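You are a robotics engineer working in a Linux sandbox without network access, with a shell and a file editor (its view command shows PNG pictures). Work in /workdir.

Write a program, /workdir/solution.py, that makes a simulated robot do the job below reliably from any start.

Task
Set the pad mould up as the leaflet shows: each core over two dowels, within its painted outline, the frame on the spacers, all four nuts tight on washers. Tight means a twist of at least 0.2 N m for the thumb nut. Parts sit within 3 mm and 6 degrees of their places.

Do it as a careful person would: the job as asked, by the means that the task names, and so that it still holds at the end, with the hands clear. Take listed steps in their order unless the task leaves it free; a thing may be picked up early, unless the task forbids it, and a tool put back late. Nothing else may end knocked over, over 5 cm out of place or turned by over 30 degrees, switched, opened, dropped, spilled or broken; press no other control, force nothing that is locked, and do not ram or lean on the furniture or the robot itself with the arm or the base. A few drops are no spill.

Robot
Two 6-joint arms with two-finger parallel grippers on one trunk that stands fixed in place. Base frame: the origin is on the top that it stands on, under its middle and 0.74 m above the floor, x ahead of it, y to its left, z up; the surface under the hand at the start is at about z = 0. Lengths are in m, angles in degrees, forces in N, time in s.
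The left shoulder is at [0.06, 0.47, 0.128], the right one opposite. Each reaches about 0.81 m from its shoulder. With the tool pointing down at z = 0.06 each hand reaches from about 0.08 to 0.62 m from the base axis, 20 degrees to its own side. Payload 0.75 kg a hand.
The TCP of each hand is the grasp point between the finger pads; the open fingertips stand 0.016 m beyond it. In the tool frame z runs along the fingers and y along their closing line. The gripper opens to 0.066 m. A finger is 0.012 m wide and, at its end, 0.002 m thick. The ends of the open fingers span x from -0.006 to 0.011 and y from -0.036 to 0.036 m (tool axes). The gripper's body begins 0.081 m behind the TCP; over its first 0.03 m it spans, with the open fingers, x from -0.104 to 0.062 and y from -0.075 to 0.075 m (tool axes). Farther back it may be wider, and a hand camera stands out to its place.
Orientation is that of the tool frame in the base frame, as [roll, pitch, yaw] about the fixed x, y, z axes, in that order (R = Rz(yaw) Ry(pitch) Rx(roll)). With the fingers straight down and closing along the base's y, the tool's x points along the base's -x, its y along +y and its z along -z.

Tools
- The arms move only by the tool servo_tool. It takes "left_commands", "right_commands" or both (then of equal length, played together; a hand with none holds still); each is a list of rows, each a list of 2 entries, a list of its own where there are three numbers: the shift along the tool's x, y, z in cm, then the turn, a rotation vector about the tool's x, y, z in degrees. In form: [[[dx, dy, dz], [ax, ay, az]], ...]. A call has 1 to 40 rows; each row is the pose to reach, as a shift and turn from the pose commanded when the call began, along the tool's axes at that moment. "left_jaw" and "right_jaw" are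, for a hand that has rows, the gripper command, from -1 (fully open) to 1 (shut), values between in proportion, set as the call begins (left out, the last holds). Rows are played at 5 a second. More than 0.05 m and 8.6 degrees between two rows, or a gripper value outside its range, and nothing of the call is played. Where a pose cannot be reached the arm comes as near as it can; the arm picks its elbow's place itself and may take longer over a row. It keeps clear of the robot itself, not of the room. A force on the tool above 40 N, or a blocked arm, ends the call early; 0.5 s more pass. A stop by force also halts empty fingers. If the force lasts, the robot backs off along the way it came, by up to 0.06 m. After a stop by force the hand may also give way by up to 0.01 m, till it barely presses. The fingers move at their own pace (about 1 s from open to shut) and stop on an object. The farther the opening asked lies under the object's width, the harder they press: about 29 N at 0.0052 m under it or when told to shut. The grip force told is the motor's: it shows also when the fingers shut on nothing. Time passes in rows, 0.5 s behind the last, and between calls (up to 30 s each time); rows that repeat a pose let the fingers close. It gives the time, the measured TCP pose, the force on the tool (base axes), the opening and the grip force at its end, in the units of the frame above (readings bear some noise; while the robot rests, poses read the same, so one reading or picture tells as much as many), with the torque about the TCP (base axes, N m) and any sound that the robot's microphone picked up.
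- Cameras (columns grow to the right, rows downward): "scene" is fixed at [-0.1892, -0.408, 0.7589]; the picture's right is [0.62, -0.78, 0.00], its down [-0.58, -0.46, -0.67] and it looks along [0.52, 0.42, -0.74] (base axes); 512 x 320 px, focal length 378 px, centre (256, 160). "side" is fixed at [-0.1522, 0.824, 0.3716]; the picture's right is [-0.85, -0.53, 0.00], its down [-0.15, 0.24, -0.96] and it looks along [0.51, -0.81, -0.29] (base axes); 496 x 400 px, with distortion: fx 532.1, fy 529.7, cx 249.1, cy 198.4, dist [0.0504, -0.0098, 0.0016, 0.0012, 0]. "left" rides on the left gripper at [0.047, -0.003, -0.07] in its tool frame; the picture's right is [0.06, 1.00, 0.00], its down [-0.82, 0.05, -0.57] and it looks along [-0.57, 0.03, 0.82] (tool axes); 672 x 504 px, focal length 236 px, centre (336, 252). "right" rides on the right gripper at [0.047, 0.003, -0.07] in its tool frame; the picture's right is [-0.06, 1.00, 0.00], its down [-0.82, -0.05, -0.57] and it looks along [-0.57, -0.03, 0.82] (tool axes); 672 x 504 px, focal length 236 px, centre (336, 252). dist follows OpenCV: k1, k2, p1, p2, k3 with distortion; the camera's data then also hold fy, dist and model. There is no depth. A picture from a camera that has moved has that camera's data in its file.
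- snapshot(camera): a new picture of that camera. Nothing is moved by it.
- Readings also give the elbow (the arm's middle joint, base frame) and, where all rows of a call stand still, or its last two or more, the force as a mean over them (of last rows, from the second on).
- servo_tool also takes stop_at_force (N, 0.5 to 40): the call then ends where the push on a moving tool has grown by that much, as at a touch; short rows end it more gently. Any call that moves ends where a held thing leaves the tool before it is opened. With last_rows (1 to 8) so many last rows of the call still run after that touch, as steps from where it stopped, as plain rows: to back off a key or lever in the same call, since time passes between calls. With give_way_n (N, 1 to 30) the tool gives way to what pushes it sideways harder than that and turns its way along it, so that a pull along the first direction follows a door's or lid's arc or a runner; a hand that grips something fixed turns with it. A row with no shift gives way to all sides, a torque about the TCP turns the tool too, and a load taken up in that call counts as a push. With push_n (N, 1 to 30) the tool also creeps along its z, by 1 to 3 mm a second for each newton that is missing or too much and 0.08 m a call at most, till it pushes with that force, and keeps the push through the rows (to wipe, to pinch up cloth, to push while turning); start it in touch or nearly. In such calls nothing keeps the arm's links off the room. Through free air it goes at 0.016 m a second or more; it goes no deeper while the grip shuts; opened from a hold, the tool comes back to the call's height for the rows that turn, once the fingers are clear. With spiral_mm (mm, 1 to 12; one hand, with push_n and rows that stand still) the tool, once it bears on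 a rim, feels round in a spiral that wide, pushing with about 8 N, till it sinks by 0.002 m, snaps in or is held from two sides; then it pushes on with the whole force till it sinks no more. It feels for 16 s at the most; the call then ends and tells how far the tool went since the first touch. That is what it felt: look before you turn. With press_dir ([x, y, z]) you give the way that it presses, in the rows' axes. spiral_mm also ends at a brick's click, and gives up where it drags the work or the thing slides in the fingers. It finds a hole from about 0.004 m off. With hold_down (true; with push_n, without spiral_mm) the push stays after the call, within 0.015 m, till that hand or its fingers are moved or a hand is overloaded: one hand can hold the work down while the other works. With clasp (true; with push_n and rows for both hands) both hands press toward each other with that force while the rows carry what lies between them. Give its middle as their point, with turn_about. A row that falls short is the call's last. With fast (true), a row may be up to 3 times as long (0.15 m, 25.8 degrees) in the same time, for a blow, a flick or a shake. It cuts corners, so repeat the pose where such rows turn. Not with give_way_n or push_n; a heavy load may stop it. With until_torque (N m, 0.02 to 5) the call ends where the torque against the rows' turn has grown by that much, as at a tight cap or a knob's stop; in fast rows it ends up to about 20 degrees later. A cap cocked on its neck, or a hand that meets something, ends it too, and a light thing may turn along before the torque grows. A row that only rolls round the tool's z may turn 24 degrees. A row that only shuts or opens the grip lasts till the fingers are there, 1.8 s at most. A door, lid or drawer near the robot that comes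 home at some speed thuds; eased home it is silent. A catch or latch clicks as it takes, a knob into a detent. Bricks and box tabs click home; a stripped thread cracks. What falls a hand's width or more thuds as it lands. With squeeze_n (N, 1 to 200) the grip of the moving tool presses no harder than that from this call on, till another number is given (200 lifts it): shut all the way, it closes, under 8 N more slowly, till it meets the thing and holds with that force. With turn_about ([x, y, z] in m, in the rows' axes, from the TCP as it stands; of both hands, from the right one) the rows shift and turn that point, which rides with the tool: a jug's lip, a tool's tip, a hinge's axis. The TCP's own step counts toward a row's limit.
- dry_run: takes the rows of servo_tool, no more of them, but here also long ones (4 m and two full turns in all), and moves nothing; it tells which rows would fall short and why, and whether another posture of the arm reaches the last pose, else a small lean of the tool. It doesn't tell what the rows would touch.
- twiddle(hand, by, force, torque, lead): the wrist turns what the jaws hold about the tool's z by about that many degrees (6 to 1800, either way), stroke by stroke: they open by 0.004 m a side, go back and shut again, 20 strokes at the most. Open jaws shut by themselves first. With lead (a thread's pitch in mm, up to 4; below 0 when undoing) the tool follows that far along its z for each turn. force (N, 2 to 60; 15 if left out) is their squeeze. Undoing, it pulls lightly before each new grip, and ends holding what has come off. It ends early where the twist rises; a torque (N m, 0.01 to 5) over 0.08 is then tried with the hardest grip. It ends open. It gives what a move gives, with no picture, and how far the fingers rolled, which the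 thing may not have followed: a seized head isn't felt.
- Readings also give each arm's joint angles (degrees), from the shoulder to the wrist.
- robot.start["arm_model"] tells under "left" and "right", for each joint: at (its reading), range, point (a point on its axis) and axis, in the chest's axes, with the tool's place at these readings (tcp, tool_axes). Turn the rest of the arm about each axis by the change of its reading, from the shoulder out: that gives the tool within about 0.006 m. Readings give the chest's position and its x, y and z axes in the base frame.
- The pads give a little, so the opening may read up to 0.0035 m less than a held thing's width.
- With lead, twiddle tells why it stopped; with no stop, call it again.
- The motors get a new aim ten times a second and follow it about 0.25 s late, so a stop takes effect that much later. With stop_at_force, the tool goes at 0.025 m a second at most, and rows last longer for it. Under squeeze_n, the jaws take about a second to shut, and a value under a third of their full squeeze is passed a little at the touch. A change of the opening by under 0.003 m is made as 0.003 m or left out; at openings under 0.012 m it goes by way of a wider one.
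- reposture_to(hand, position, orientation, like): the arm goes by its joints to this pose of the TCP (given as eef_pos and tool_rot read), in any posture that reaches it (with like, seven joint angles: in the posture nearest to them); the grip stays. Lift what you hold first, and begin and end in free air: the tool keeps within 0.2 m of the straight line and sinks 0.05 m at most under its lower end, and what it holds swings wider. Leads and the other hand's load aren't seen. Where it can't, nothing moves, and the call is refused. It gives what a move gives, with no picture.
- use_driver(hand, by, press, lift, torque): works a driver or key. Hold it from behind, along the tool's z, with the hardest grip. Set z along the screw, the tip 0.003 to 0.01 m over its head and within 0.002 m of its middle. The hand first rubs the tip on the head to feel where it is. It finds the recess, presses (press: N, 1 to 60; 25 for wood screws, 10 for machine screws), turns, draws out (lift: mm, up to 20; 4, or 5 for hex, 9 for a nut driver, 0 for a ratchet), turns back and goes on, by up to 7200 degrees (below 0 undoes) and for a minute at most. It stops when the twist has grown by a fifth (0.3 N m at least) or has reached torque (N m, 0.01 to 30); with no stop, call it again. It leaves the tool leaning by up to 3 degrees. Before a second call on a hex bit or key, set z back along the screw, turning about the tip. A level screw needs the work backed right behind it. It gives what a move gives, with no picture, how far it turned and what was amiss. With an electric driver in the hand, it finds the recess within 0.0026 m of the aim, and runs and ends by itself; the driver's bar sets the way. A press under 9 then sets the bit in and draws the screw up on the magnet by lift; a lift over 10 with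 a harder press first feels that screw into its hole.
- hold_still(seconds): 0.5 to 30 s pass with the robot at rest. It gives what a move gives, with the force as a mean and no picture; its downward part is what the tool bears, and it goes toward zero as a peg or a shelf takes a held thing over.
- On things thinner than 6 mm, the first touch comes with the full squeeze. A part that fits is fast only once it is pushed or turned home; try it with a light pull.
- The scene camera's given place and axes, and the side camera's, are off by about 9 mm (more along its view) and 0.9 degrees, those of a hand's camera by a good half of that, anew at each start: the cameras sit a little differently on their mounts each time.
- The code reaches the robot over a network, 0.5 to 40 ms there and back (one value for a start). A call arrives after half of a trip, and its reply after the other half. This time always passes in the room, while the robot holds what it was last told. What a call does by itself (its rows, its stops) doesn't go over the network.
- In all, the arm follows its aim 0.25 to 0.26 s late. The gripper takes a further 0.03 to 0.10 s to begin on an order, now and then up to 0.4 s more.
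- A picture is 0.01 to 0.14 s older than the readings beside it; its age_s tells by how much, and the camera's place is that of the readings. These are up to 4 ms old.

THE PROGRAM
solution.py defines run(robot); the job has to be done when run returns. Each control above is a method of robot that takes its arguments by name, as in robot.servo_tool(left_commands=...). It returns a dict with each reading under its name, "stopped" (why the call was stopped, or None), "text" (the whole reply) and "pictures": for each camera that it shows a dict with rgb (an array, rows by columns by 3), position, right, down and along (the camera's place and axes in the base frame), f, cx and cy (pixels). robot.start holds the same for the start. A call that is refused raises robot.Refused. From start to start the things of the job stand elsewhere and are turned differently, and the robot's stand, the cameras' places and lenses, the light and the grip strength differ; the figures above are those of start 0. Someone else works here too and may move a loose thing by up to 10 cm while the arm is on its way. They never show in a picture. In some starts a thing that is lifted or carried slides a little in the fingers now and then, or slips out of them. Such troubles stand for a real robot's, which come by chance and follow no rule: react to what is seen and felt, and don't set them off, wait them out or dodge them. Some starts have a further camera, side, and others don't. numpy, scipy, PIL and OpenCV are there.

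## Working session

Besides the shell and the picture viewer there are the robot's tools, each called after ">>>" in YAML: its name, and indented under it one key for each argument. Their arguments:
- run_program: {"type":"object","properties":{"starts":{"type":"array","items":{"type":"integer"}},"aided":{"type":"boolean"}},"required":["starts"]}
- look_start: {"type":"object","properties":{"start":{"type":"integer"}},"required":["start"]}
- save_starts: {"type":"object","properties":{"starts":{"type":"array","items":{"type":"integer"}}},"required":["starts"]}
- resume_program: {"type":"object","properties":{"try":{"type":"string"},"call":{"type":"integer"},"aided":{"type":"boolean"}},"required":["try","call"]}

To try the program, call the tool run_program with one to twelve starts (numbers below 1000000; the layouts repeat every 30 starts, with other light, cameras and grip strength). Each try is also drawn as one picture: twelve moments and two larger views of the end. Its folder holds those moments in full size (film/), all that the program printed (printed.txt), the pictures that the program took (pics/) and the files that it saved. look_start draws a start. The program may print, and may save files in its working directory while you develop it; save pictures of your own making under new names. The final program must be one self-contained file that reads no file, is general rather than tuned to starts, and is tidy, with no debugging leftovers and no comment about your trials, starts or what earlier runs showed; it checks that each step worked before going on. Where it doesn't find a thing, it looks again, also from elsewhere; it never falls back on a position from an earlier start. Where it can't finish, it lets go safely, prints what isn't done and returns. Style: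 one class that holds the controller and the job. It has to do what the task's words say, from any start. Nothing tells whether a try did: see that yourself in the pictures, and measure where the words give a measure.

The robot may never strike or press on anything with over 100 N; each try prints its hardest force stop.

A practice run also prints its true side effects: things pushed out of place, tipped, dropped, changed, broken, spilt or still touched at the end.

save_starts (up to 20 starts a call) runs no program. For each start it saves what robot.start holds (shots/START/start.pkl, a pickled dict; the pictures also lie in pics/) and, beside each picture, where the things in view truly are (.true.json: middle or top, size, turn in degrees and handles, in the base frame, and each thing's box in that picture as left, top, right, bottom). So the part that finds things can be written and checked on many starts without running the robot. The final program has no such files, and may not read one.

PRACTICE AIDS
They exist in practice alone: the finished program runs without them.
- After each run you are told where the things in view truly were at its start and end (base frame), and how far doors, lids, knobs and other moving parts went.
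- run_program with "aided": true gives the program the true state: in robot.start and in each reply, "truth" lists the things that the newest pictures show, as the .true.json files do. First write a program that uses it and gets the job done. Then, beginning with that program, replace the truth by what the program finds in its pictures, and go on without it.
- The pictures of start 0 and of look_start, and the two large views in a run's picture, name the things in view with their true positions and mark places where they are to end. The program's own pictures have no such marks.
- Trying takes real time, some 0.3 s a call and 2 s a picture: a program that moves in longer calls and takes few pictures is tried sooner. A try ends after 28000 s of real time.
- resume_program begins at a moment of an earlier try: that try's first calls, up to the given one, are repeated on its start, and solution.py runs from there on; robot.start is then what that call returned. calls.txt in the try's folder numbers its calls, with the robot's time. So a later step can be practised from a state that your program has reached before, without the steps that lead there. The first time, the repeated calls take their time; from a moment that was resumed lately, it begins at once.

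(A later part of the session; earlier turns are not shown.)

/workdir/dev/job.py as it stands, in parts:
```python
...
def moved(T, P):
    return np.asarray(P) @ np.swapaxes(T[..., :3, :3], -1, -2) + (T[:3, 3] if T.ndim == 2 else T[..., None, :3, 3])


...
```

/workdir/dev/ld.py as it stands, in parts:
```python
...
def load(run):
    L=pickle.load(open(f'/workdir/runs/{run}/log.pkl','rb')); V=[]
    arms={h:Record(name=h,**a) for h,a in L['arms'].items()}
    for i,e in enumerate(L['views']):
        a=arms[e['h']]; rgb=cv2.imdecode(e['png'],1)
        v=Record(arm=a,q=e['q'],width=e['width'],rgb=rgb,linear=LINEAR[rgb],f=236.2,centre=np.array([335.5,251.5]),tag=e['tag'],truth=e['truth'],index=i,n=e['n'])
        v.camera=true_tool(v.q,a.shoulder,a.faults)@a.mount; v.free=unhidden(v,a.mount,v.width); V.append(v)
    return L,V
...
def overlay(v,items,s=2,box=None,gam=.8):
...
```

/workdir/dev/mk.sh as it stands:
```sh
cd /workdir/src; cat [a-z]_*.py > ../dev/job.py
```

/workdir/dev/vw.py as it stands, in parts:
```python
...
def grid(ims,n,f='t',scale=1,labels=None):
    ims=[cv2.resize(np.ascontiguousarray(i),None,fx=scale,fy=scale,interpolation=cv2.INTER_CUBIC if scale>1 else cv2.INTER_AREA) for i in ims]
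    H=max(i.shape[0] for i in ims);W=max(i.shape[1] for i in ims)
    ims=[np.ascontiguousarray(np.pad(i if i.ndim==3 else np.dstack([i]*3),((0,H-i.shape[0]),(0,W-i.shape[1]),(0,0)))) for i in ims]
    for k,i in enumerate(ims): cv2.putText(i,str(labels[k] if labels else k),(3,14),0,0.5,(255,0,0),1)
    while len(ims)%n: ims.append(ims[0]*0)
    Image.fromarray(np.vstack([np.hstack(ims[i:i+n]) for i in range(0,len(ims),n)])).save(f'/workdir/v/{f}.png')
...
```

```bash
cd /workdir; cat src/e_find.py src/f_plan.py
```

```text
    def surfaces(self, ignore=None, margin=0.0):
        """The solids on whose tops things can lie, widened by a margin."""
        return [Record(pose=part.pose, half=part.half + [margin, margin, 0], round=False)
                for part in self.obstacles([ignore]) if part.flat]

    def ground(self, points, margin=0.0, ignore=None):
        """The height of the highest flat top within margin of the points."""
        height = np.zeros(np.shape(points)[:-1])
        for top in self.surfaces(ignore, margin):
            over = (np.abs(moved(inv(top.pose), points)[..., :2]) < top.half[:2]).all(-1)
            height = np.maximum(height, over * (top.pose[2, 3] + top.half[2]))
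        return height

    def fit_large(self, views, kind, T, loose=False):
        """Fits a large level thing near T. Its score tells how well the views, one by one, show it there."""
        spread = [0.03] * 3 + [0.2] * 3 if loose else [0.01, 0.01, 2 * MM, 0.005, 0.005, 0.1]
        found = fit(views, kind.edges, T, spread, (12, 8, 5, 3, 2) if len(views) == 1 else (12, 8, 5))
        fits = [fit([view], kind.edges, found.pose, [2 * MM] * 3 + [0.005] * 3, (4, 2)) for view in views]
        found.score = sum(one.score * one.total for one in fits) / (found.total + 40)
        return found

    def search_large(self, views, kind, z, region, loose=False):
        """The best fit of a large thing that lies level, with its origin at height z, within the region."""
        margin = norm(kind.edges(UP)[:, :2], axis=1).max()
        size = max(margin / 50, 1.5 * MM) * (1.3 if loose else 1)
        poses = [flat(0, 0, z, yaw) for yaw in np.arange(0, 2 * np.pi, 2.5 * size / margin)]
        poses = EdgeMap(views, region, margin, size, 1.2).search(kind.edges, poses, 8, margin / 5)
        best = max((self.fit_large(views, kind, T, loose) for T in poses), key=lambda found: found.score, default=None)
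        if best:
            others = [self.fit_large(views, kind, best.pose @ flat(0, 0, 0, k * np.pi / 2), loose) for k in (1, 2, 3)]
            best = max([best] + others, key=lambda found: found.score)
            return best if best.score > 0.4 else None

    def sight(self, view, thing, loose=False):
        """Finds a level thing near its known pose in one view, and notes that for the calibration."""
        if thing.kind.round:
            found = fit([view], thing.kind.edges, thing.pose, [2 * MM] * 3 + [0] * 3, (4, 2))
            good = found.count > 14 and found.share > 0.7
            found.information[:3, :3] *= 0.5
            found.information[3:] = found.information[:, 3:] = 0
        else:
            spread = [0.03] * 3 + [0.2] * 3 if loose else [5 * MM, 5 * MM, 4 * MM, 0.015, 0.015, 0.03]
            found = fit([view], thing.kind.edges, thing.pose, spread, (8, 5, 3, 2))
            if loose and (found.count < 100 or found.share < 0.75):
                region = np.repeat(thing.pose[:2, 3], 2) + np.array([-1, 1, -1, 1]) * 0.08
                found = self.search_large([view], thing.kind, thing.pose[2, 3], region, True) or found
            good = found.count > 60 and found.share > 0.65
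        if good:
            self.mark(view, thing, found)
        return good

    def add(self, kind, T):
        self.things.append(Record(kind=kind, pose=T, placed=False, failed=[]))
        return self.things[-1]

    def add_large(self, views, kind, z, region, loose=False):
        found = self.search_large(views, kind, z, region, loose)
        if found:
            return self.add(kind, flat(*found.pose[:2, 3], z, heading(found.pose)))

    def leaning_leaflet(self, x, y):
        return pose([x, y, 7 * MM], about(1, -60 * DEG)) @ pose([LEAFLET.size[0] / 2, 0, 0])

    def find_leaflet(self, views):
        """Fits the leaflet, which leans behind the base, so that the hands can keep off it."""
        views = sorted(views, key=lambda view: -view.camera[0, 2])[:3]
        fits = [fit(views, LEAFLET.edges, self.leaning_leaflet(x, y), [0.01, 0.03, 0.02, 0.05, 0.02, 0.05], (20, 12, 6, 3))
                for x in np.arange(0.44, 0.6, 0.025) for y in np.arange(0.02, 0.2, 0.035)]
        best = max(fits, key=lambda found: found.count)
        if best.share > 0.4:
            self.leaflet.pose = best.pose

    def resting_poses(self, kind, z):
        """The ways in which a round part may rest on a top at height z."""
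        poses = []
        for lean in kind.leans:
            yaws = np.arange(0, 180 if kind is not NUT and lean > 1.5 else 360, 20) if np.sin(lean) > 0.1 else [0]
            height = z + kind.radius * np.sin(lean) + kind.rise * abs(np.cos(lean))
            poses += [pose(UP * height, about(2, yaw * DEG) @ about(1, lean)) for yaw in yaws]
        return poses

    def fit_part(self, views, kind, T, slack=4 * MM):
        """Fits a round part near T. Its score tells how well each view shows it there, colour included."""
        def colour(T):
            colours = np.concatenate([sample(view.rgb, project(view, moved(T, kind.face))[0][None])[0] for view in views])
            return min(kind.coloured(*colours.T.astype(float)).mean() / 0.7, 1)

        views = [view for view in views if in_sight(view, *project(view, moved(T, kind.cloud))).mean() > 0.6]
        views = sorted(views, key=lambda view: norm(view.camera[:3, 3] - T[:3, 3]))[:6]
        if not views or colour(T) < 0.4:
            return Record(pose=T, score=0)
        lean = np.arccos(min(abs(T[2, 2]), 1))
        leaning = 3 * DEG < lean < 87 * DEG
        spread = [slack, slack, leaning * (slack if len(views) > 1 else 0.3 * MM), 0, 0.3 * leaning, 0.3 * (lean > 3 * DEG)]
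        found = fit(views, kind.edges, T, spread, (6, 4, 3), pose(T[:3, 3], about(2, np.arctan2(T[1, 2], T[0, 2]))))
        scores = [fit([view], kind.edges, found.pose, [0.6 * MM] * 3 + [0] * 3, (2,)).score for view in views]
        found.score = np.sum(scores) / (len(views) + 0.5) * colour(found.pose) * (0.88 if leaning else 1)
        if leaning and abs(found.pose[2, 2]) > np.cos(9 * DEG) and len(views) > 1:
            found.score /= 2
        return found

    def search_parts(self, views, region, kinds):
        """Adds round parts that the views show within the region, till there are four of each kind."""
        edge_map = EdgeMap(views, region, 0.02, MM, 0.6)
        low, high = self.ground(edge_map.places, -0.012), self.ground(edge_map.places, 0.012)
        heights = {*np.unique(low), *np.unique(high)}
        for kind in kinds:
            wanted = 4 - sum(thing.kind is kind for thing in self.things)
            if not wanted:
                continue
            free = np.ones(low.shape, np.uint8)
            for part in self.obstacles():
                if part.round and not (kind is WASHER and part.half[0] < 8 * MM):
                    middle = (part.pose[:2, 3] - edge_map.places[0, 0, :2]) / MM
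                    cv2.circle(free, middle.astype(int).tolist(), int(min(part.half[0], 2 * part.half[2]) / MM + 3), 0, -1)
            free &= (moved(inv(self.leaflet.pose), edge_map.places)[..., 2] > 0) | (
                np.abs(moved(inv(self.leaflet.pose), edge_map.places)[..., 1]) > LEAFLET.size[1] / 2)
            lift = PEG_HEIGHT if kind is WASHER else 0

            def allowed(T):
                bottom = moved(T, kind.cloud)[:, 2].min()
                return free * (bottom > low - 2 * MM) * (bottom < high + lift + 2 * MM)

            poses = [T for z in heights | {RACK.size[2] + lift} for T in self.resting_poses(kind, z)]
            fits = [self.fit_part(views, kind, T) for lean in kind.leans for T in edge_map.search(
                kind.edges, [T for T in poses if abs(T[2, 2] - np.cos(lean)) < 0.01], 20, 0.8 * kind.radius, allowed)]
            for found in fits:
                found.score *= 0.75 ** sum(norm((found.pose - thing.pose)[:3, 3]) < 4 * MM for thing in self.missed)
            for found in sorted(fits, key=lambda found: -found.score):
                gap = min(distance_to(part, found.pose[:3, 3]) for part in self.obstacles())
                if wanted and found.score > 0.25 and gap > 2 * MM:
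                    self.add(kind, levelled(found.pose)).score = found.score
                    wanted -= 1

    def vantage(self, arm, point, distance):
        """Takes the hand's camera to where it looks down on a point, if the arm can get there."""
        yaw, tilt = np.array(np.meshgrid(np.arange(0, 360, 15), np.arange(-40, 41, 10))).reshape(2, -1) * DEG
        poses = self.facing(arm, point, distance, pointing(yaw, tilt))
        q = self.joints(arm, poses)
        good = within_reach(q, 2 * DEG) & (self.clearance(poses, self.spheres(arm), self.obstacles()) > 0.025)
        if good.any():
            self.travel(arm, poses[np.argmin(np.abs(tilt - 10 * DEG) + 0.1 * norm(q - arm.q, axis=1) + 0.1 * np.abs(q[:, 5]) + 9 * ~good)])
        return good.any()

    def survey(self, arm, xs, ys, distance):
        """Views of a grid of points on the table."""
        points = [np.array([x, y, 0.01]) for k, y in enumerate(ys) for x in xs[::(-1) ** k]]
        return [self.look(arm) for point in points if self.vantage(arm, point, distance)]

    def tour(self, arm, count):
        """Looks at the base from postures that differ widely, to calibrate the arm."""
        yaw, tilt, side = np.array(np.meshgrid(np.arange(0, 360, 20), [-30, -15, 0, 15, 30], [-22, 0, 22])).reshape(3, -1) * DEG
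        axes = pointing(yaw, tilt) @ about(0, side)
        poses = np.concatenate([self.facing(arm, self.base.pose[:3, 3], d, axes) for d in (0.2, 0.26)])
        q = self.joints(arm, poses)
        good = within_reach(q, 4 * DEG) & (q[:, 2] > 36 * DEG) & (q[:, 4] > 30 * DEG) & (np.abs(q[:, 5]) < 125 * DEG)
        good &= self.clearance(poses, hand_spheres(FULL_OPEN), self.obstacles()) > 0.035
        poses, q = poses[good], q[good] * [2, 2, 1.5, 1, 1, 0.6]
        chosen = [int(np.argmax(poses[:, 2, 3] - 0.5 * poses[:, 2, 2] - 0.1 * np.abs(q[:, 5])))]
        while len(chosen) < count:
            chosen.append(int(np.argmax(norm(q[:, None] - q[chosen], axis=2).min(1))))
        here, views = chosen[0], []
        while chosen:
            here = min(chosen, key=lambda k: norm(q[k] - q[here]))
            chosen.remove(here)
            self.travel(arm, poses[here])
            views.append(self.look(arm))
            if self.sight(views[-1], self.base, sum(mark.arm is arm for mark in self.marks) < 4):
                self.calibrate()
        return views

    def refresh(self, views, things):
        """Improves the calibration by the flat things in these views, and places the views anew."""
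        for view in views:
            for thing in things:
                if thing:
                    self.sight(view, thing)
        self.calibrate()
        return [self.placed(view) for view in views]

    def find_base(self, arm):
        for x, y in (0.28, 0.08), (0.2, 0.18), (0.36, 0.18), (0.24, 0), (0.3, 0.3):
            if self.vantage(arm, np.array([x, y, 0]), 0.3):
                view = self.look(arm)
                self.base = self.add_large([view], BASE, BASE.size[2], (0.05, 0.55, -0.2, 0.35), True)
                if self.base and self.sight(view, self.base, True):
                    return self.calibrate()
                self.things.clear()
        raise Trouble("the mould base wasn't found")

    def get_bearings(self):
        first = [self.view_of(arm, self.robot.start["pictures"][arm.name]) for arm in self.arms]
        for view in first:
            self.find_mount(view.arm, [view])
        self.park(self.right)
        self.find_base(self.left)
        views = self.tour(self.left, 8)
        self.find_mount(self.left, views + first[:1])
        self.find_leaflet(self.refresh(views, []))
        self.tag = "large"
        views = self.survey(self.left, [0.16, 0.26, 0.36, 0.46], [0.24, 0.36, 0.48], 0.24)
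        self.park(self.left)
        board = self.add_large(views, BOARD, BOARD.rise, (0.15, 0.55, 0.15, 0.6))
        frame = self.add_large(views, FRAME, BOARD.rise + FRAME.rise, (0.1, 0.6, 0.1, 0.65))
        views = self.refresh(views, [self.base, board, frame])
        for kind in CORES:
            self.add_large(views, kind, BOARD.rise, (0.1, 0.6, 0.1, 0.65))
        self.tag = "tour"
        views = self.tour(self.right, 8)
        self.find_mount(self.right, views + first[1:])
        self.calibrate()
        self.tag = "parts"
        views = self.survey(self.right, [0.26, 0.4], [-0.12, -0.3], 0.28)
        rack = self.add_large(views, RACK, RACK.rise, (0.15, 0.55, -0.45, 0))
        self.refresh(views, [rack])
        x, y = rack.pose[:2, 3]
        views = self.survey(self.right, x + np.arange(-0.26, 0.15, 0.08), y + np.array([0.115, 0, -0.115]), 0.19)
        views = self.refresh(views, [rack, self.base])
        self.search_parts(views, (0.02, x + 0.2, y - 0.26, y + 0.24), [NUT, WASHER, SPACER, DOWEL])
        self.refresh(views, [thing for thing in self.things if thing.kind.round and thing.pose[2, 2] > 0.999])

    def look_for(self, kind, attempt):
        """Searches for a missing thing: first round where one was last missed, then farther and farther."""
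        last = [thing.pose[:2, 3] for thing in self.missed if thing.kind is kind]
        if last and attempt < 2:
            areas = [(*last[-1], (0.12, 0.22)[attempt])]
        else:
            areas = [(0.3, y, 0.28) for y in (-0.24, 0.08, 0.38)[::1 if kind.round else -1]]
        wanted = len(self.known(kind)) + 1
        for x, y, size in areas:
            arm = self.left if y > self.base.pose[1, 3] - 0.04 else self.right
            self.make_room(arm)
            self.grip(arm, FULL_OPEN)
            steps = np.linspace(-1, 1, int(size / 0.06) + 1) * (size - 0.04)
            views = self.survey(arm, x + steps, y + steps, (0.17 + 0.02 * (attempt % 2)) if kind.round else 0.26)
            region = (max(x - size, 0), min(x + size, 0.65), max(y - size, -0.56), y + size)
            if kind.round:
                self.search_parts(views, region, [kind])
            else:
                self.search_fallen(views, kind, region)
            self.note('LOOKED', kind.name, attempt, len(views), len(self.known(kind)), [(t.pose[:3, 3] / MM).round().tolist() for t in self.known(kind)])
            if len(self.known(kind)) >= wanted:
                return

    def search_fallen(self, views, kind, region):
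        """Adds a core or the frame that may lie on anything, and not quite level."""
        fits = [self.search_large(views, kind, z + kind.rise, region, True) for z in (4 * MM, 0.02, 0.045)]
        best = max(filter(None, fits), key=lambda found: found.score, default=None)
        if best:
            self.add(kind, best.pose)

    # ------------------------------------------------------------------------------ planning

    def opening(self, kind):
        return min(kind.width + (9 if kind.round else 16) * MM, FULL_OPEN)

    def stances(self, arm, thing, T, holds, blocks=None):
        """For a thing at pose T and each hold on it: the cost of the best tool pose, and that pose.

        The pose is raised a little where the fingertips would meet the top below them.
        """
        poses = (T @ thing.kind.symmetries)[:, None] @ holds
        tilt = np.arccos(np.clip(-poses[..., 2, 2], -1, 1))
        cost = np.full(tilt.shape, np.inf)
        good = (tilt < 57 * DEG) & (np.abs(poses[..., 2, 1]) < 0.14)
        low, high = self.joints(arm, poses[good]), self.joints(arm, shifted(poses[good], UP * HOVER))
        fair = within_reach(low, 1 * DEG) & within_reach(high) & (np.abs(low - high).max(1) < 35 * DEG)
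        good[good] = fair
        if good.any():
            hand, tops, P = hand_spheres(self.opening(thing.kind)), self.surfaces(thing, 1.5 * MM), poses[good]
            tips = hand[:, 2] > 0
            lift = np.clip(0.7 * MM - self.clearance(P, hand[tips], tops), 0, 3.5 * MM)
            P = shifted(P, UP * lift[:, None])
            blocks = [part for part in self.obstacles([thing]) if not part.flat]
            gap = np.minimum(np.minimum(self.clearance(P, hand[~tips], tops), self.clearance(P, hand, blocks)),
                             self.clearance(shifted(P, UP * 0.012), hand, blocks))
            room = np.minimum(np.minimum(low, high) - JOINT_LOW, JOINT_HIGH - low)[fair] / (np.array([8, 8, 18, 8, 12, 8]) * DEG)
            strain = np.maximum(1 - room.min(1), 0)
            cost[good] = np.where((gap > 1.5 * MM) & (self.clearance(P, hand[tips], tops) > 0.3 * MM),
                                  (tilt[good] / (20 * DEG)) ** 2 + 4 * np.exp(-gap / (5 * MM)) + 2 * strain ** 2
                                  + 0.2 * lift / MM + 0.1 * low[fair, 5] ** 2, np.inf)
            poses[good] = P
        return cost, poses

    def spots(self, thing, arm):
        """Roomy, flat places within the arm's reach at which the thing can be set down."""
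        x, y = np.meshgrid(np.arange(0.19, 0.48, 0.01), np.arange(-0.36, 0.5, 0.01))
        points = np.c_[x.ravel(), y.ravel(), 0 * x.ravel()]
        size = norm(thing.kind.spheres[:, :2], axis=1).max() + thing.kind.spheres[0, 3]
        points[:, 2] = self.ground(points, size + 6 * MM, thing)
        good = (points[:, 2] == self.ground(points, -size - 6 * MM, thing)) & (norm(points - arm.shoulder, axis=1) < 0.63)
        good &= norm(points[:, None] - moved(self.base.pose, HOLES), axis=2).min(1) > size + 0.015
        for frame in self.known(FRAME) + self.known(FRAME, True):
            good &= (distance_to(FRAME.solids[0], moved(inv(frame.pose), points)) > size) | (frame is thing)
        room = np.min([distance_to(part, points + UP * 5 * MM) for part in self.obstacles([thing]) if not part.flat], 0) - size
        worth = np.where(good & (room > 0.012), np.minimum(room, 0.035) - 0.05 * np.abs(points[:, 1]) - 0.2 * points[:, 2], -np.inf)
        chosen = []
        while len(chosen) < 20 and np.isfinite(worth.max()):
            chosen.append(points[np.argmax(worth)])
            worth[norm(points - chosen[-1], axis=1) < 0.035 + 0.15 * abs(chosen[-1][1])] = -np.inf
        return chosen

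    def rests(self, thing, arm, lying):
        """Poses in which the thing can be set down, standing or lying."""
        kind, spots = thing.kind, self.spots(thing, arm)
        yaws = np.arange(0, 360, 45) * DEG
        if not kind.round:
            return [flat(*(spot + UP * kind.rise), yaw) for spot in spots[::3] for yaw in yaws]
        if lying:
            return [pose(spot + UP * kind.radius, about(2, yaw) @ about(1, np.pi / 2)) for spot in spots[::4] for yaw in yaws]
        return [pose(spot + UP * kind.rise) for spot in spots]

    def relay(self, arm, thing, holds, costs, goal_costs):
        """The best way to set the thing down, from one of these holds, so that it can go on from there.

        Gives the cost, the number of the hold and the thing's pose.
        """
        kind, best = thing.kind, (np.inf, 0, None)
        fair = np.flatnonzero(np.isfinite(costs))
        # From a hold that lets it stand up, it can also be handed on once more.
        further = np.where(kind.grasps[:, 2, 2] < -0.6, 4 * RELAY_COST, np.inf)
        for lying in (False, True) if len(fair) else ():
            for T in self.rests(thing, arm, lying):
                there = costs[fair] + self.stances(arm, thing, T, holds[fair])[0].min(0) + RELAY_COST
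                for other, onward in zip(self.arms, goal_costs):
                    onward = np.minimum(onward, further) if lying else onward
                    useful = there.min() + onward < min(best[0], there.min() + onward.min() + 8)
                    if useful.any():
                        cost = there.min() + (self.stances(other, thing, T, kind.grasps[useful])[0].min(0) + onward[useful]).min()
                        best = min(best, (cost, fair[np.argmin(there)], T), key=lambda option: option[0])
            if np.isfinite(best[0]):
                break
        return best

    def goal_costs(self, thing, goal):
        """For each arm and each hold, the cost of putting the thing in its place."""
        return [self.goal_stances(arm, thing, goal, thing.kind.grasps)[0].min(0) for arm in self.arms]

    def goal_stances(self, arm, thing, goal, holds):
        """As stances, at a place of the mould; poses from which the camera sees more of the base cost less."""
        cost, poses = self.stances(arm, thing, self.base.pose @ goal.pose, holds)
        outward = self.base.pose[:3, :3] @ unit(goal.pose[:3, 3] * [1, 1, 0])
        return cost + 0.5 * (1 + poses[..., :3, 0] @ outward) * thing.kind.round, poses

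    def plan(self, things, goal):
        """Which of the things to take with which arm, by which tool pose, and where to bring it."""
        goal_costs, options, picks = self.goal_costs(things[0], goal), [], []
        for thing in things:
            for arm, onward in zip(self.arms, goal_costs):
                cost, poses = self.stances(arm, thing, thing.pose, thing.kind.grasps)
                for name, T in thing.failed:
                    cost += 6 * (name == arm.name) * np.exp(-norm((poses - T)[..., :3, :3], axis=(2, 3)) / 0.5)
                poses, cost = poses[cost.argmin(0), np.arange(cost.shape[1])], cost.min(0)
                options.append(((cost + onward).min(), arm, thing, poses[np.argmin(cost + onward)], None))
                picks.append((cost.min() + 5 * (1 - abs(thing.pose[2, 2])), arm, thing, poses, cost))
        for least, arm, thing, poses, cost in sorted(picks, key=lambda pick: pick[0]):
            if least + RELAY_COST + np.min(goal_costs) + 1 < min(option[0] for option in options):
                total, k, rest = self.relay(arm, thing, thing.kind.grasps, cost, goal_costs)
                options.append((total, arm, thing, poses[k], rest))
                if np.isfinite(total):
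                    break
        cost, *best = min(options, key=lambda option: option[0])
        if not np.isfinite(cost):
            raise Trouble(f"no hand can bring a {things[0].kind.name} to its place")
        return best

    def plan_stroke(self, nut, seat):
        """The arm, and the tool poses round the nut at its seat, for a long and easy clockwise stroke."""
        options, holds = [], NUT.grasps[NUT.grasps[:, 2, 2] < -0.7]
        for arm in self.arms:
            cost, poses = (np.concatenate([part[::-1]] * 2) for part in self.stances(arm, nut, seat, holds))
            smooth = np.abs(np.diff(self.joints(arm, poses), axis=0)).max(-1) < 40 * DEG
            options += [((cost[i:i + n + 1, j].mean() + 1) / n, arm, poses[i:i + n + 1, j])
                        for i, j in zip(*np.nonzero(np.isfinite(cost[:24]))) for n in range(2, 19) if smooth[i:i + n, j].all()]
        cost, arm, poses = min(options, key=lambda option: option[0], default=(np.inf, None, None))
        if not np.isfinite(cost):
            raise Trouble("no hand can turn the nut")
        return arm, poses[0], (len(poses) - 1) * 15 * DEG
```

```bash
cd /workdir; cat src/g_handle.py; cat solution.py dev/dbg.py dev/q4.py dev/q7.py dev/ed.py dev/ld.py
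```

```text
    # ------------------------------------------------------------------------------ handling

    def lower(self, arm, goal, heights, point, speed=0.04):
        """Comes down on a pose in stages, so that the joints' lag is learnt on the way."""
        for height in heights:
            self.glide(arm, shifted(goal, UP * height), speed, rest=1)
        return self.settle(arm, shifted(goal, UP * heights[-1]), point=point)

    def sink(self, arm, stance, height, press=0.0):
        """Moves down to this height over the stance, in touch with things. Gives the height reached."""
        if not self.drive(arm, self.paced(arm, self.straight(arm, shifted(stance, UP * height)), 0.02), press, rest=1):
            raise Trouble(f"the {arm.name} arm stopped: {self.stop}")
        self.note('  sink', '%.1f' % (height / MM), (self.tool(arm) - stance)[:3, 3] / MM, self.reply[arm.name + '_wrist_force'])
        return (self.tool(arm) - stance)[2, 3]

    def rise(self, arm, height):
        self.follow(arm, self.paced(arm, limited(self.straight(arm, shifted(self.tool(arm), UP * height))), 0.06), rest=1)

    def make_room(self, arm):
        other = self.left if arm is self.right else self.right
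        if other.side * self.tool(other)[1, 3] < 0.3:
            self.park(other)

    def hover(self, arm, T, width=None):
        """Goes as near to a pose as the arm's reach allows."""
        self.make_room(arm)
        self.travel(arm, self.tool(arm, limited(self.joints(arm, T))), width=width)

    def forget(self, thing):
        self.things = [other for other in self.things if other is not thing]
        self.missed.append(thing)

    def relocate(self, view, thing):
        """Finds the thing anew, close to where it should be, in one view."""
        kind = thing.kind
        if kind.round:
            found = self.fit_part([view], kind, thing.pose, 3 * MM)
        else:
            found = fit([view], kind.edges, thing.pose, [5 * MM, 5 * MM, 1 * MM, 0.003, 0.003, 0.05], (8, 5, 3, 2))
        self.note('  relocate', kind.name, '%.2f' % found.score, (found.pose - thing.pose)[:3, 3] / MM)
        self.shown(view, [(thing.pose, kind.edges), (found.pose, kind.edges)])
        if found.score < (0.18 if kind.round else 0.3):
            self.forget(thing)
            raise Trouble(f"the {kind.name} isn't where it was")
        thing.pose = found.pose

    def gripping(self, arm, kind):
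        return -4 * MM < arm.width - kind.width < 2.5 * MM

    def pick(self, arm, thing, grasp):
        """Takes the thing up by this tool pose."""
        kind, hold = thing.kind, inv(thing.pose) @ grasp
        self.hover(arm, shifted(grasp, UP * HOVER), FULL_OPEN)
        self.relocate(self.look(arm), thing)
        grasp = thing.pose @ hold
        thing.failed.append((arm.name, grasp))
        self.grip(arm, self.opening(kind))
        clear = max(moved(thing.pose, kind.cloud)[:, 2].max() + 3 * MM - moved(grasp, [3 * MM, 0, 0.016])[2], 6 * MM)
        self.lower(arm, grasp, [clear + 8 * MM, clear], PINCH)
        self.glide(arm, grasp, 0.03, rest=1)
        miss = self.settle(arm, grasp, 1.2 * MM, PINCH, 3, 0.8 * MM)
        self.grip(arm, 0)
        self.note('  at grasp', miss / MM, 'width', arm.width / MM)
        if not self.gripping(arm, kind):
            self.forget(thing)
            raise Trouble(f"the fingers missed the {kind.name}")
        arm.load, arm.held = thing, self.centred(kind, inv(self.tool(arm)) @ thing.pose)
        self.rise(arm, HOVER)
        self.measure_load(arm, self.look(arm))

    def centred(self, kind, held):
        """The pose in the hand after the jaws have squared and centred the thing."""
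        axis = 2 if kind.round else 1
        middle = held[:3, 3] if kind.round else moved(held, moved(kind.grasps[0], PINCH))
        square = turn(np.cross(held[:3, axis], unit(held[:3, axis] * [1, 0, 1])))
        return pose(middle * [1, 0, 1], square) @ pose(-middle) @ held

    def measure_load(self, arm, view):
        """Checks that the thing is still in the hand, and measures how it sits there."""
        kind, tool = arm.load.kind, self.tool(arm, view.q)
        if not self.gripping(arm, kind):
            raise Trouble(f"the {kind.name} has slipped out of the fingers")

        def fitted(slide, loose):
            pinch = tool @ pose(PINCH) @ step(slide)
            spread = ([1.5 * MM, 0.2 * MM, loose * 0.4 * MM, 0.004, loose * 0.03, 0.004] if kind.round
                      else [loose * 2 * MM, MM, loose * MM, 0.02, loose * 0.05, 0.05])
            return fit([view], kind.close_edges, pinch @ pose(-PINCH) @ arm.held, spread, (4 + 2 * loose, 4, 2), pinch)

        found = fitted(np.zeros(6), 1)
        first = found.score
        if found.score < 0.6:
            slides = [np.array([x * MM, 0, z * MM, 0, pitch * DEG, 0]) for x in (-4, 0, 4) for z in (-3, 0, 3, 6) for pitch in (-24, -12, 0, 12, 24)]
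            other = max((fitted(slide, 2) for slide in slides), key=lambda other: other.score)
            self.note('  slide?', '%.2f %.2f' % (first, other.score), twist(inv(tool @ pose(PINCH)) @ other.pose @ inv(arm.held) @ pose(PINCH)) / [MM, MM, MM, DEG, DEG, DEG])
            found = other if other.score > found.score + 0.18 else found
        self.note('  in hand', '%.2f' % found.score, twist(inv(tool @ pose(PINCH)) @ found.pose @ inv(arm.held) @ pose(PINCH)) / [MM, MM, MM, DEG, DEG, DEG], 'w %.1f' % (arm.width / MM))
        self.shown(view, [(tool @ arm.held, kind.close_edges), (found.pose, kind.close_edges)])
        if found.score > 0.3:
            arm.held = inv(tool) @ found.pose

    def let_go(self, arm, T):
        thing = arm.load
        self.grip(arm, self.opening(thing.kind))
        arm.load, thing.pose = None, T
        self.rise(arm, HOVER)

    def set_down(self, arm, rest):
        thing = arm.load
        for final in (False, True):
            cost, poses = self.stances(arm, thing, rest, inv(arm.held)[None])
            if not np.isfinite(cost.min()):
                raise Trouble(f"the {thing.kind.name} can't be set down as planned")
            goal = poses[np.argmin(cost), 0]
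            if not final:
                self.hover(arm, shifted(goal, UP * HOVER))
                self.measure_load(arm, self.look(arm))
        self.lower(arm, goal, [0.012, 4 * MM], PINCH)
        self.sink(arm, goal, -1 * MM, 1)
        thing.failed = []
        self.let_go(arm, shifted(rest, (self.tool(arm) @ arm.held - rest)[:3, 3] * [1, 1, 0]))

    # ------------------------------------------------------------------------------ building

    def sight_mould(self, view, goal):
        """The pose of a place of the mould as this view shows it. Notes where the base is now."""
        arm, framed = view.arm, bool(self.known(FRAME, True))
        load = [Record(kind=arm.load.kind, pose=self.tool(arm, view.q) @ arm.held)] if arm.load else []
        parts = [thing for thing in self.things if thing.placed and thing.kind is not FRAME]
        top = reposed(FRAME.edges(UP), pose(UP * 18 * MM)) if framed else BASE.edges(UP)
        found = fit([without(view, load + parts)], lambda eye: top, self.base.pose, [2 * MM, 2 * MM, 1.5 * MM, 0.005, 0.005, 0.01], (7, 4, 2))
        self.note('  mould %d %.2f' % (found.count, found.share), (found.pose @ goal.pose - self.base.pose @ goal.pose)[:3, 3] / MM)
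        self.shown(view, [(found.pose, top)])
        if found.count < 25 or found.share < 0.5:
            raise Trouble("the mould isn't seen where it was")
        self.move_base(found.pose)
        if goal.guide:
            near = fit([without(view, load)], goal.guide, found.pose, [0.6 * MM, 0.6 * MM, 0, 0, 0, 0], (3, 2))
            self.note('  guide %d %.2f' % (near.count, near.share), (near.pose - found.pose)[:3, 3] / MM)
            self.shown(view, [(near.pose, goal.guide)])
            found = near if near.count > 9 and near.share > 0.6 else found
        return found.pose @ goal.pose

    def move_base(self, T):
        shift = flat(*T[:2, 3], BASE.rise, heading(T)) @ inv(self.base.pose)
        for thing in self.things:
            if thing.placed or thing is self.base:
                thing.pose = shift @ thing.pose

    def insert(self, arm, goal):
        """Lowers the held thing into its place, feeling round for it if need be, and lets go."""
        thing, kind = arm.load, goal.kind
        for _ in range(3):
            cost, poses = self.goal_stances(arm, thing, goal, inv(arm.held)[None])
            if not np.isfinite(cost.min()):
                raise Trouble(f"the {kind.name} can't be put in as it is held")
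            k, held = np.argmin(cost), arm.held
            self.hover(arm, shifted(poses[k, 0], UP * (goal.depth + 0.04)))
            view = self.look(arm)
            self.measure_load(arm, view)
            if norm(twist(inv(held) @ arm.held) / [1, 1, 1, 25, 25, 25]) < 4 * MM:
                break
        spare = (poses[k, 0] - self.base.pose @ goal.pose @ kind.symmetries[k] @ inv(held))[2, 3]
        seat = self.sight_mould(view, goal) @ kind.symmetries[k]
        stance = seat @ inv(arm.held)
        tip = moved(inv(stance), seat[:3, 3] - UP * kind.rise)
        self.lower(arm, stance, goal.depth + np.array([0.03, 0.02, 8 * MM]), tip)
        for offset in SEARCH:
            aim = shifted(stance, about(2, heading(stance)) @ offset)
            miss = self.lower(arm, aim, [goal.depth + 3 * MM], tip, 0.02)
            self.note('  over', offset / MM, miss / MM)
            if self.sink(arm, aim, goal.depth - 4 * MM, 3) < goal.depth - 2.3 * MM:
                break
        else:
            raise Trouble(f"the {kind.name} doesn't go into its place")
        aim = shifted(aim, (moved(self.tool(arm), tip) - moved(aim, tip)) * [1, 1, 0])
        if kind is not NUT:
            self.sink(arm, aim, spare + 0.5 * MM)
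        self.let_go(arm, self.base.pose @ goal.pose)

    def height_over(self, view, seat, kind, heights):
        """How high a thing of this kind is seen over its seat; None if it isn't there."""
        shape = kind.close_edges
        spread = [0.4 * MM, 0.4 * MM, 2 * MM, 0.02, 0.02, 0] if kind.round else [MM, MM, 2 * MM, 0.01, 0.01, 0.02]
        found = max((fit([view], shape, shifted(seat, UP * height), spread, (4, 3, 2)) for height in heights), key=lambda f: f.score)
        self.note('  seated', kind.name, '%.2f' % found.score, twist(inv(seat) @ found.pose) / [MM, MM, MM, DEG, DEG, DEG])
        self.shown(view, [(found.pose, shape)])
        return (found.pose - seat)[2, 3] if found.score > 0.25 else None

    def confirm(self, arm, thing, goal):
        """Looks whether the thing is down in its place."""
        self.grip(arm, FULL_OPEN)
        view, thing.placed = self.look(arm), True
        height = self.height_over(view, self.sight_mould(view, goal), goal.kind, np.arange(0, goal.depth + 3 * MM, 4 * MM))

    def turning(self, arm, start, centre, angles, drop=0.0):
        """Joint angles that turn the tool clockwise round an upright axis, from one angle to another."""
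        n = int(np.ceil(abs(angles[1] - angles[0]) / (7.8 * DEG))) + 1
        share = np.r_[np.arange(n - 1) + 0.6, n - 1] / (n - 1)
        poses = pose(centre - UP * drop * share[:, None], about(2, -np.interp(share, [0, 1], angles))) @ pose(-centre) @ start
        return limited(self.joints(arm, poses))

    def tighten(self, nut, goal):
        """Turns the nut down, stroke by stroke, till it resists with enough twist."""
        seat = self.base.pose @ pose(goal.pose[:3, 3] * [1, 1, 0] + UP * NUT_SEAT)
        arm, start, sweep = self.plan_stroke(nut, seat)
        hold, height = inv(seat) @ start, (nut.pose - seat)[2, 3]
        self.note('TIGHTEN', arm.name, 'tilt %.0f sweep %.0f' % (np.arccos(-start[2, 2]) / DEG, sweep / DEG))
        self.hover(arm, shifted(start, UP * (height + HOVER)), FULL_OPEN)
        view = self.look(arm)
        seat = shifted(self.sight_mould(view, goal), UP * (NUT_SEAT - goal.pose[2, 3]))
        self.height_over(view, seat, NUT, [0, 4 * MM, 8 * MM])
        self.grip(arm, self.opening(NUT))
        self.lower(arm, shifted(seat @ hold, UP * height), [0.02, 0.012], PINCH)
        for k in range(int(9 * 2 * np.pi / sweep)):
            start = shifted(seat @ hold, UP * height)
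            miss = self.settle(arm, start, 1.2 * MM, PINCH, 3, 1.2 * MM)
            self.grip(arm, 0)
            if not self.gripping(arm, NUT):
                raise Trouble("the fingers missed the nut")
            drop, before = THREAD_PITCH * sweep / (2 * np.pi), self.tool(arm)
            done = self.drive(arm, self.turning(arm, start, seat[:3, 3], (0, sweep), drop), 2 * (k == 0), until_torque=TWIST)
            turned = (heading(before) - heading(self.tool(arm)) + 0.3) % (2 * np.pi) - 0.3
            self.note('  stroke', miss / MM, 'h %.1f turned %.0f' % (height / MM, turned / DEG), self.reply[arm.name + '_ft_torque'], 'w %.1f' % (arm.width / MM), '' if done else self.stop)
            self.grip(arm, self.opening(NUT))
            height = max(height - drop, 0)
            if not done:
                break
            self.follow(arm, self.turning(arm, shifted(seat @ hold, UP * height), seat[:3, 3], (turned, 0)), rest=1)
        self.rise(arm, HOVER)
        self.grip(arm, FULL_OPEN)
        view = self.look(arm)
        self.height_over(view, shifted(self.sight_mould(view, goal), UP * (NUT_SEAT - goal.pose[2, 3])), NUT, [0, 4 * MM])
        nut.pose = seat

    def install(self, goal):
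        kind = goal.kind
        for _ in range(4):
            arm, thing, grasp, rest = self.plan(self.known(kind), goal)
            self.note('PICK', kind.name, arm.name, thing.pose[:3, 3] / MM, 'tilt %.0f' % (np.arccos(-grasp[2, 2]) / DEG), '' if rest is None else rest[:3, 3] / MM)
            self.pick(arm, thing, grasp)
            if rest is None:
                self.insert(arm, goal)
                self.confirm(arm, thing, goal)
                if kind is NUT:
                    self.tighten(thing, goal)
                return
            self.set_down(arm, rest)
import sys; sys.path.insert(0,'/workdir/dev')
from dbg import *
def run(robot):
    J=Debug(robot)
    try:
        J.tag='tour'; J.get_bearings(); J.state('s0.pkl'); J.tag='job'
        for k,goal in enumerate(PLACES):
            if not J.known(goal.kind): J.look_for(goal.kind,2)
            J.install(goal); J.state('p%d.pkl'%k)
    except Trouble as t: J.note('TROUBLE',t); print(t)
    finally: J.save()
"""debug wrapper: logs calls and views"""
import pickle, time, sys
from job import *
np.set_printoptions(precision=2,suppress=True,linewidth=170)
class Spy:
    def __init__(s,robot): s._r=robot; s.start=robot.start; s.Refused=robot.Refused; s.n=0; s.t=0; s.truth=None; s.press=None
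    def __getattr__(s,name):
        f=getattr(s._r,name)
        def g(**kw):
            t=time.time(); r=f(**kw); s.t+=time.time()-t; s.n+=1; s.truth=r.get('truth',s.truth)
            for l in r.get('text','').split('\n'):
                if 'hardest press' in l and l!=s.press: s.press=l; print(s.n,l)
                if 'sound' in l or 'heard' in l or 'out of reach' in l: print(s.n,l)
            if r.get('stopped'): print(s.n,name,'STOPPED',r['stopped'])
            return r
        return g
class Debug(MouldSetter):
    def __init__(s,robot):
        s.out=open('notes.txt','w'); s.logv=[]; s.moves=[]; s.tag=''; s.t0=time.time(); super().__init__(Spy(robot))
    def look(s,arm):
        v=super().look(arm); s.logv.append(dict(h=arm.name,q=v.q,width=v.width,camera=v.camera,tag=s.tag,n=s.robot.n,truth=s.robot.truth,png=cv2.imencode('.png',v.rgb)[1])); v.index=len(s.logv)-1; return v
    def follow(s,arm,path,rest=0):
        b=arm.q; super().follow(arm,path,rest)
        s.moves.append(dict(h=arm.name,begin=b,want=path[-1],got=arm.q,aim=backward(arm.aim,arm.shoulder),lag=arm.lag.copy(),n=len(path),tag=s.tag,miss=s.tool(arm)[:3,3]-s.tool(arm,path[-1])[:3,3]))
    def note(s,*a):
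        s.out.write(' '.join(['%d'%s.robot.n]+[str(np.round(x,1)).replace('  ',' ') if isinstance(x,(np.ndarray,float)) else str(x) for x in a])+'\n'); s.out.flush()
    def shown(s,view,items):
        s.logv[view.index].setdefault('items',[]).extend([(T,E((inv(T)@view.camera)[:3,3])[:,:3] if callable(E) else E[:,:3]) for T,E in items])
    def state(s,name):
        keep={k:v for k,v in s.__dict__.items() if k not in('robot','logv','moves','out','reply')}
        import io
        kinds={id(k):k.name for k in (BASE,FRAME,RACK,BOARD,LEAFLET,*CORES,DOWEL,SPACER,WASHER,NUT)}
        class P(pickle.Pickler):
            def persistent_id(_,o): return kinds.get(id(o))
        P(open(name,'wb')).dump(keep); s.note('STATE',name)
    def restore(s,name):
        kinds={k.name:k for k in (BASE,FRAME,RACK,BOARD,LEAFLET,*CORES,DOWEL,SPACER,WASHER,NUT)}
        class U(pickle.Unpickler):
            def persistent_load(_,n): return kinds[n]
        s.__dict__.update(U(open(name,'rb')).load()); s.t0=time.time()
    def save(s,**extra):
        pickle.dump(dict(views=s.logv,moves=s.moves,arms={a.name:dict(faults=a.faults,mount=a.mount,shoulder=a.shoulder) for a in s.arms},base=s.base.pose if s.base else None,leaflet=s.leaflet.pose,marks=[dict(h=m.arm.name,q=m.q,name=m.thing.kind.name,seen=m.seen,weight=m.weight) for m in s.marks],truth=s.robot.start.get('truth'),**extra),open('log.pkl','wb'))
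        print('calls',s.robot.n,'sim',s.reply['time_s'],'real %.0f in calls %.0f'%(time.time()-s.t0,s.robot.t))
def resumed(robot,path):
    J=Debug.__new__(Debug); J.out=open('notes.txt','w'); J.logv=[]; J.moves=[]; J.missed=[]; J.restore(path); J.robot=Spy(robot); J.tag=''
    for a in J.arms:
        if a.lag.shape[1]==2: a.lag=np.c_[a.lag[:,0],JOINT_PLAY,np.full(6,-2.7*DEG)]; a.lag_spread=np.tile(np.diag([0.5, 0.05, 0.5]) ** 2, (6, 1, 1))
    J.read(J.robot.hold_still(seconds=0.5)); return J
from ld import *
import sys
def show(run,idx=None,n=3,s=3,r=70,f='t'):
    L,V=load(run); ims=[];lab=[]
    for v,e in zip(V,L['views']):
        if idx is not None and v.index not in idx: continue
        if idx is None and 'items' not in e: continue
        tip=moved(v.camera@inv(v.arm.mount),[0.003,0,0.025])
        ims.append(overlay(v,e.get('items',[]),s,(tip,r))); lab.append('%d n%d'%(v.index,v.n))
    grid(ims,n,f,labels=lab)
if __name__=='__main__': show(sys.argv[1],[int(x) for x in sys.argv[2:]] or None)
from ld import *
import sys
for run in sys.argv[1:]:
    L,V=load(run); held=None
    for v,e in zip(V,L['views']):
        if 'items' not in e or v.width>.018: held=None; continue
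        tool=v.camera@inv(v.arm.mount); kind=DOWEL if v.width<.0105 else SPACER if v.width>.014 else None
        if not kind: continue
        if held is None: held=inv(tool)@e['items'][0][0]
        def fitted(slide,loose):
            pinch=tool@pose(PINCH)@step(slide); f=fit([v],kind.close_edges,pinch@pose(-PINCH)@held,[1.5*MM,.2*MM,loose*.4*MM,.004,loose*.03,.004],(3,3,2),pinch)
            f.d=(twist(inv(tool@pose(PINCH))@f.pose@inv(held)@pose(PINCH))/[MM,MM,MM,DEG,DEG,DEG])[[0,2,4]]; f.sum=f.score*f.total; return f
        a=fitted(np.zeros(6),1)
        b=max((fitted(np.array([x*MM,0,z*MM,0,p*DEG,0]),2) for x in(-3,0,3) for z in(-3,0,3,6) for p in(-12,0,12)),key=lambda f:f.sum)
        print(run[:3],v.n,kind.name,'%.2f %.0f'%(a.score,a.sum),a.d.round(1),'| %.2f %.0f'%(b.score,b.sum),b.d.round(1))
def edit(p,*pairs):
    p='/workdir/src/'+p; s=open(p).read()
    for a,b in pairs:
        assert a in s,(p,a); s=s.replace(a,b)
    open(p,'w').write(s)
def between(p,a,b,new):
    p='/workdir/src/'+p; s=open(p).read(); i=s.index(a); j=s.index(b,i) if b else len(s)
    open(p,'w').write(s[:i]+new+s[j:])
from dbg import *; from vw import grid, plot
def load(run):
    L=pickle.load(open(f'/workdir/runs/{run}/log.pkl','rb')); V=[]
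    arms={h:Record(name=h,**a) for h,a in L['arms'].items()}
    for i,e in enumerate(L['views']):
        a=arms[e['h']]; rgb=cv2.imdecode(e['png'],1)
        v=Record(arm=a,q=e['q'],width=e['width'],rgb=rgb,linear=LINEAR[rgb],f=236.2,centre=np.array([335.5,251.5]),tag=e['tag'],truth=e['truth'],index=i,n=e['n'])
        v.camera=true_tool(v.q,a.shoulder,a.faults)@a.mount; v.free=unhidden(v,a.mount,v.width); V.append(v)
    return L,V
def rect(v,T,xr,yr,res,z=0,gam=.7,lines=.01):
    x,y=np.meshgrid(np.arange(*xr,res),np.arange(yr[1],yr[0],-res)); p,d=project(v,moved(T,np.dstack([x,y,0*x+z])))
    im=cv2.remap(v.rgb,p.astype('f4'),None,cv2.INTER_CUBIC); im=(255*(im/255)**gam).astype(np.uint8)
    if lines:
      for a in np.arange(np.ceil(xr[0]/lines)*lines,xr[1],lines):
        for b in np.arange(np.ceil(yr[0]/lines)*lines,yr[1],lines):
            cv2.circle(im,(int(round((a-xr[0])/res)),int(round((yr[1]-b)/res))),1 if abs(a)>1e-6 and abs(b)>1e-6 else 2,(255,0,0),-1)
    return im
def overlay(v,items,s=2,box=None,gam=.8):
    im=cv2.resize((255*(v.rgb/255)**gam).astype(np.uint8),None,fx=s,fy=s,interpolation=cv2.INTER_CUBIC)
    for k,(T,E) in enumerate(items):
        if callable(E): E=E((inv(T)@v.camera)[:3,3])
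        p,d=project(v,moved(T,E[:,:3]))
        for u in p[(d>.01)&(np.abs(p).max(1)<2000)]: cv2.circle(im,tuple(np.round((u+.5)*s-.5).astype(int)),1 if s>2 else 0,[(255,0,0),(0,255,255),(255,255,0),(255,0,255)][k%4],-1)
    if box is not None:
        c,r=box; c=np.round(project(v,np.array(c))[0]*s).astype(int); im=cv2.getRectSubPix(im,(2*r*s,2*r*s),tuple(map(float,c)))
    return im
class Fake:
    def __init__(s): s.start=pickle.load(open('/workdir/shots/0/start.pkl','rb'))
def rebuild(run):
    L,V=load(run); J=MouldSetter(Fake())
    for a in J.arms: a.faults=L['arms'][a.name]['faults']; a.mount=L['arms'][a.name]['mount']
    for v in V: v.arm=getattr(J,v.arm.name)
    J.base=J.add(BASE,L['base']); J.leaflet.pose=L['leaflet']
    J.marks=[Record(arm=getattr(J,m['h']),q=m['q'],thing=J.base,seen=m['seen'],weight=m['weight']) for m in L['marks'] if m['name']=='mould base']
    return J,L,V
def mosaic(V,region,z=.012,res=.001,things=()):
    x,y=np.meshgrid(np.arange(region[1],region[0],-res),np.arange(region[3],region[2],-res),indexing='ij'); X=np.dstack([x,y,0*x+z]); acc=0;w=1e-30
    for v in V:
        p,d=project(v,X); r=X-v.camera[:3,3]; k=(in_sight(v,p,d)*(np.maximum(-unit(r)[...,2],0)/norm(r,axis=2)*.2)**12)[...,None]
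        acc=acc+k*sample(v.rgb,p); w=w+k
    M=(acc/w).astype(np.uint8)
    for t in things:
        c=(int((region[3]-t.pose[1,3])/res),int((region[1]-t.pose[0,3])/res)); cv2.putText(M,t.kind.name[0],(c[0]+8,c[1]-8),0,.5,(255,0,0)); cv2.circle(M,c,1,(255,0,0),-1)
    return M
```

View /workdir/start0/pics/000_scene.png

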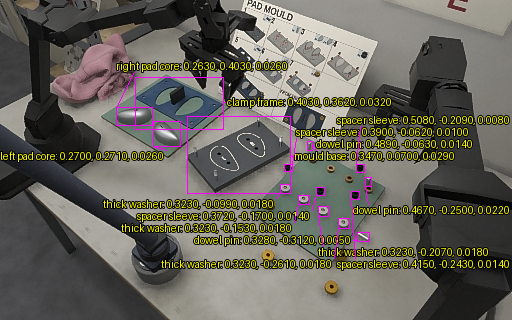

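```bash
cd /workdir/dev; sh mk.sh 2>/dev/null || (cd ..; sh dev/mk.sh); cd /workdir/dev; python3 - <<'E'
import json,glob
for t in json.load(open(glob.glob('/workdir/shots/0/pics/*scene.true.json')[0])) if True else []:
    if isinstance(t,dict) and ('dowel' in t.get('name','') ): print(t)
    elif not isinstance(t,dict): print(t)
E
grep -n "in hand\|slide\|PICK" ../runs/020_start5/notes.txt | head -30; python3 - <<'E'
from ld import *
L,V=load('020_start5')
print([(v.index,v.n,round(v.width*1e3,1)) for v in V if v.width<.02])
E
```

```text
time_s
things
1:1 PICK dowel right [ 423.7 -364.  21.5] tilt 0 
4:11   in hand 0.27 [-0.4 -0. -0. -0.  0.3 0. ] w 8.7
5:13   in hand 0.43 [-0.6 -0.  0.  0. -0.8 0. ] w 8.7
15:28 PICK dowel right [ 462.3 -290.8  21.5] tilt 0 
18:41   in hand 0.60 [-1.  0. -0. -0.  0.5 0. ] w 8.7
19:43   in hand 0.34 [ 0.7 0.  0.1 -0. -0.6 -0. ] w 8.7
29:61 PICK dowel right [ 497.3 -172.1  13.5] tilt 10 
32:71   in hand 0.44 [-1.6 -0. -0.1 -0.  0.5 0. ] w 8.4
33:73   in hand 0.75 [-0.1 -0.  0. -0. -0.5 0. ] w 8.4
49:99 PICK dowel right [ 463.8 -334.  21.5] tilt 10 
52:110   in hand 0.54 [-1.1 -0. -0.  0. -0. -0. ] w 8.4
53:112   in hand 0.78 [ 0.1 0.  0. -0. -0.1 0. ] w 8.4
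63:128 PICK left pad core left [274.6 216.6  8. ] tilt 0 
66:145   in hand 0.87 [ 0.5 -0.1 -0.3 0.2 -0.4 0.1] w 50.5
67:147   in hand 0.75 [ 0.  0.  0.1 0.1 -0.2 -0.1] w 50.5
75:163 PICK right pad core left [245.7 379.9  8. ] tilt 0 
78:173   in hand 0.80 [ 0.1 0.  0.1 0. -0.9 -0.2] w 50.5
79:175   in hand 0.64 [ 0.1 -0.  0.1 0.  0.  0. ] w 50.5
87:186 PICK spacer right [ 386.4 -288.1  15.9] tilt 6 
90:202   in hand 0.31 [ 0.4 0.  0. -0. -0.2 0. ] w 15.1
91:204   in hand 0.36 [ 0. -0. 0. -0. -0. 0.] w 15.1
101:224 PICK spacer right [ 483.2 -244.9  16.5] tilt 12 
104:239   in hand 0.77 [-0. -0.  0.2 0. -0.5 0. ] w 15.4
105:241   in hand 0.72 [-0.1 0.  0.1 0.  0.  0. ] w 15.4
115:253 PICK spacer right [ 384.3 -200.4  15.7] tilt 20 
118:268   in hand 0.73 [-0.4 -0. -0.1 -0.  0.3 -0. ] w 15.9
119:270   in hand 0.91 [ 0. 0. -0. 0. -0. -0.] w 15.9
129:288 PICK spacer right [ 472.3 -205.7  16.9] tilt 6 
132:304   in hand 0.34 [-0.4 -0.  0.1 -0. -0.7 -0. ] w 15.1
133:306   in hand 0.36 [-0.  0.  0.1 0. -0.5 -0. ] w 15.1
[(1, 11, 8.7), (2, 13, 8.7), (5, 41, 8.7), (6, 43, 8.7), (9, 71, 8.4), (10, 73, 8.4), (13, 110, 8.4), (14, 112, 8.4), (25, 202, 15.1), (26, 204, 15.1), (29, 239, 15.4), (30, 241, 15.4), (33, 268, 15.9), (34, 270, 15.9), (37, 304, 15.1), (38, 306, 15.1), (41, 351, 11.6), (42, 353, 11.6)]
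```

```bash
cd /workdir/dev; python3 - <<'E'
import json,glob
for t in json.load(open(glob.glob('/workdir/shots/0/pics/*scene.true.json')[0]))['things']:
    if 'dowel' in t.get('name','') or 'washer' in t['name']: print(t)
from ld import *
L,V=load('020_start5')
ims=[]
for i in (1,2,5,9,13,14):
    v=V[i]; e=L['views'][i]; tip=moved(v.camera@inv(v.arm.mount),[0.003,0,0.017])
    ims.append(overlay(v,[(e['items'][1][0],DOWEL.close_edges)],5,(tip,36)))
grid(ims,3,'t')
E
```

```text
{'name': 'dowel pin', 'centre': [0.489, -0.063, 0.014], 'size': [0.01, 0.01, 0.027], 'yaw': 48.0, 'tilt': 0, 'foot_top_z': [0.0, 0.027], 'box': [307, 141, 312, 150]}
{'name': 'thick washer', 'centre': [0.323, -0.099, 0.018], 'size': [0.023, 0.023, 0.006], 'yaw': 90.0, 'tilt': 0, 'foot_top_z': [0.015, 0.021], 'box': [280, 184, 290, 193]}
{'name': 'dowel pin', 'centre': [0.467, -0.25, 0.022], 'size': [0.01, 0.01, 0.027], 'yaw': 172.0, 'tilt': 0, 'foot_top_z': [0.008, 0.035], 'box': [365, 177, 371, 186]}
{'name': 'thick washer', 'centre': [0.323, -0.153, 0.018], 'size': [0.023, 0.023, 0.006], 'yaw': 90.0, 'tilt': 0, 'foot_top_z': [0.015, 0.021], 'box': [298, 195, 309, 204]}
{'name': 'dowel pin', 'centre': [0.328, -0.312, 0.005], 'size': [0.01, 0.01, 0.027], 'yaw': 0.0, 'tilt': 90, 'foot_top_z': [-0.002, 0.011], 'box': [357, 232, 369, 241]}
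{'name': 'thick washer', 'centre': [0.323, -0.207, 0.018], 'size': [0.023, 0.023, 0.006], 'yaw': 90.0, 'tilt': 0, 'foot_top_z': [0.015, 0.021], 'box': [318, 206, 328, 216]}
{'name': 'dowel pin', 'centre': [0.497, -0.136, 0.014], 'size': [0.01, 0.01, 0.027], 'yaw': 52.0, 'tilt': 0, 'foot_top_z': [0.0, 0.027]}
{'name': 'thick washer', 'centre': [0.323, -0.261, 0.018], 'size': [0.023, 0.023, 0.006], 'yaw': 90.0, 'tilt': 0, 'foot_top_z': [0.015, 0.021], 'box': [338, 218, 349, 228]}
```

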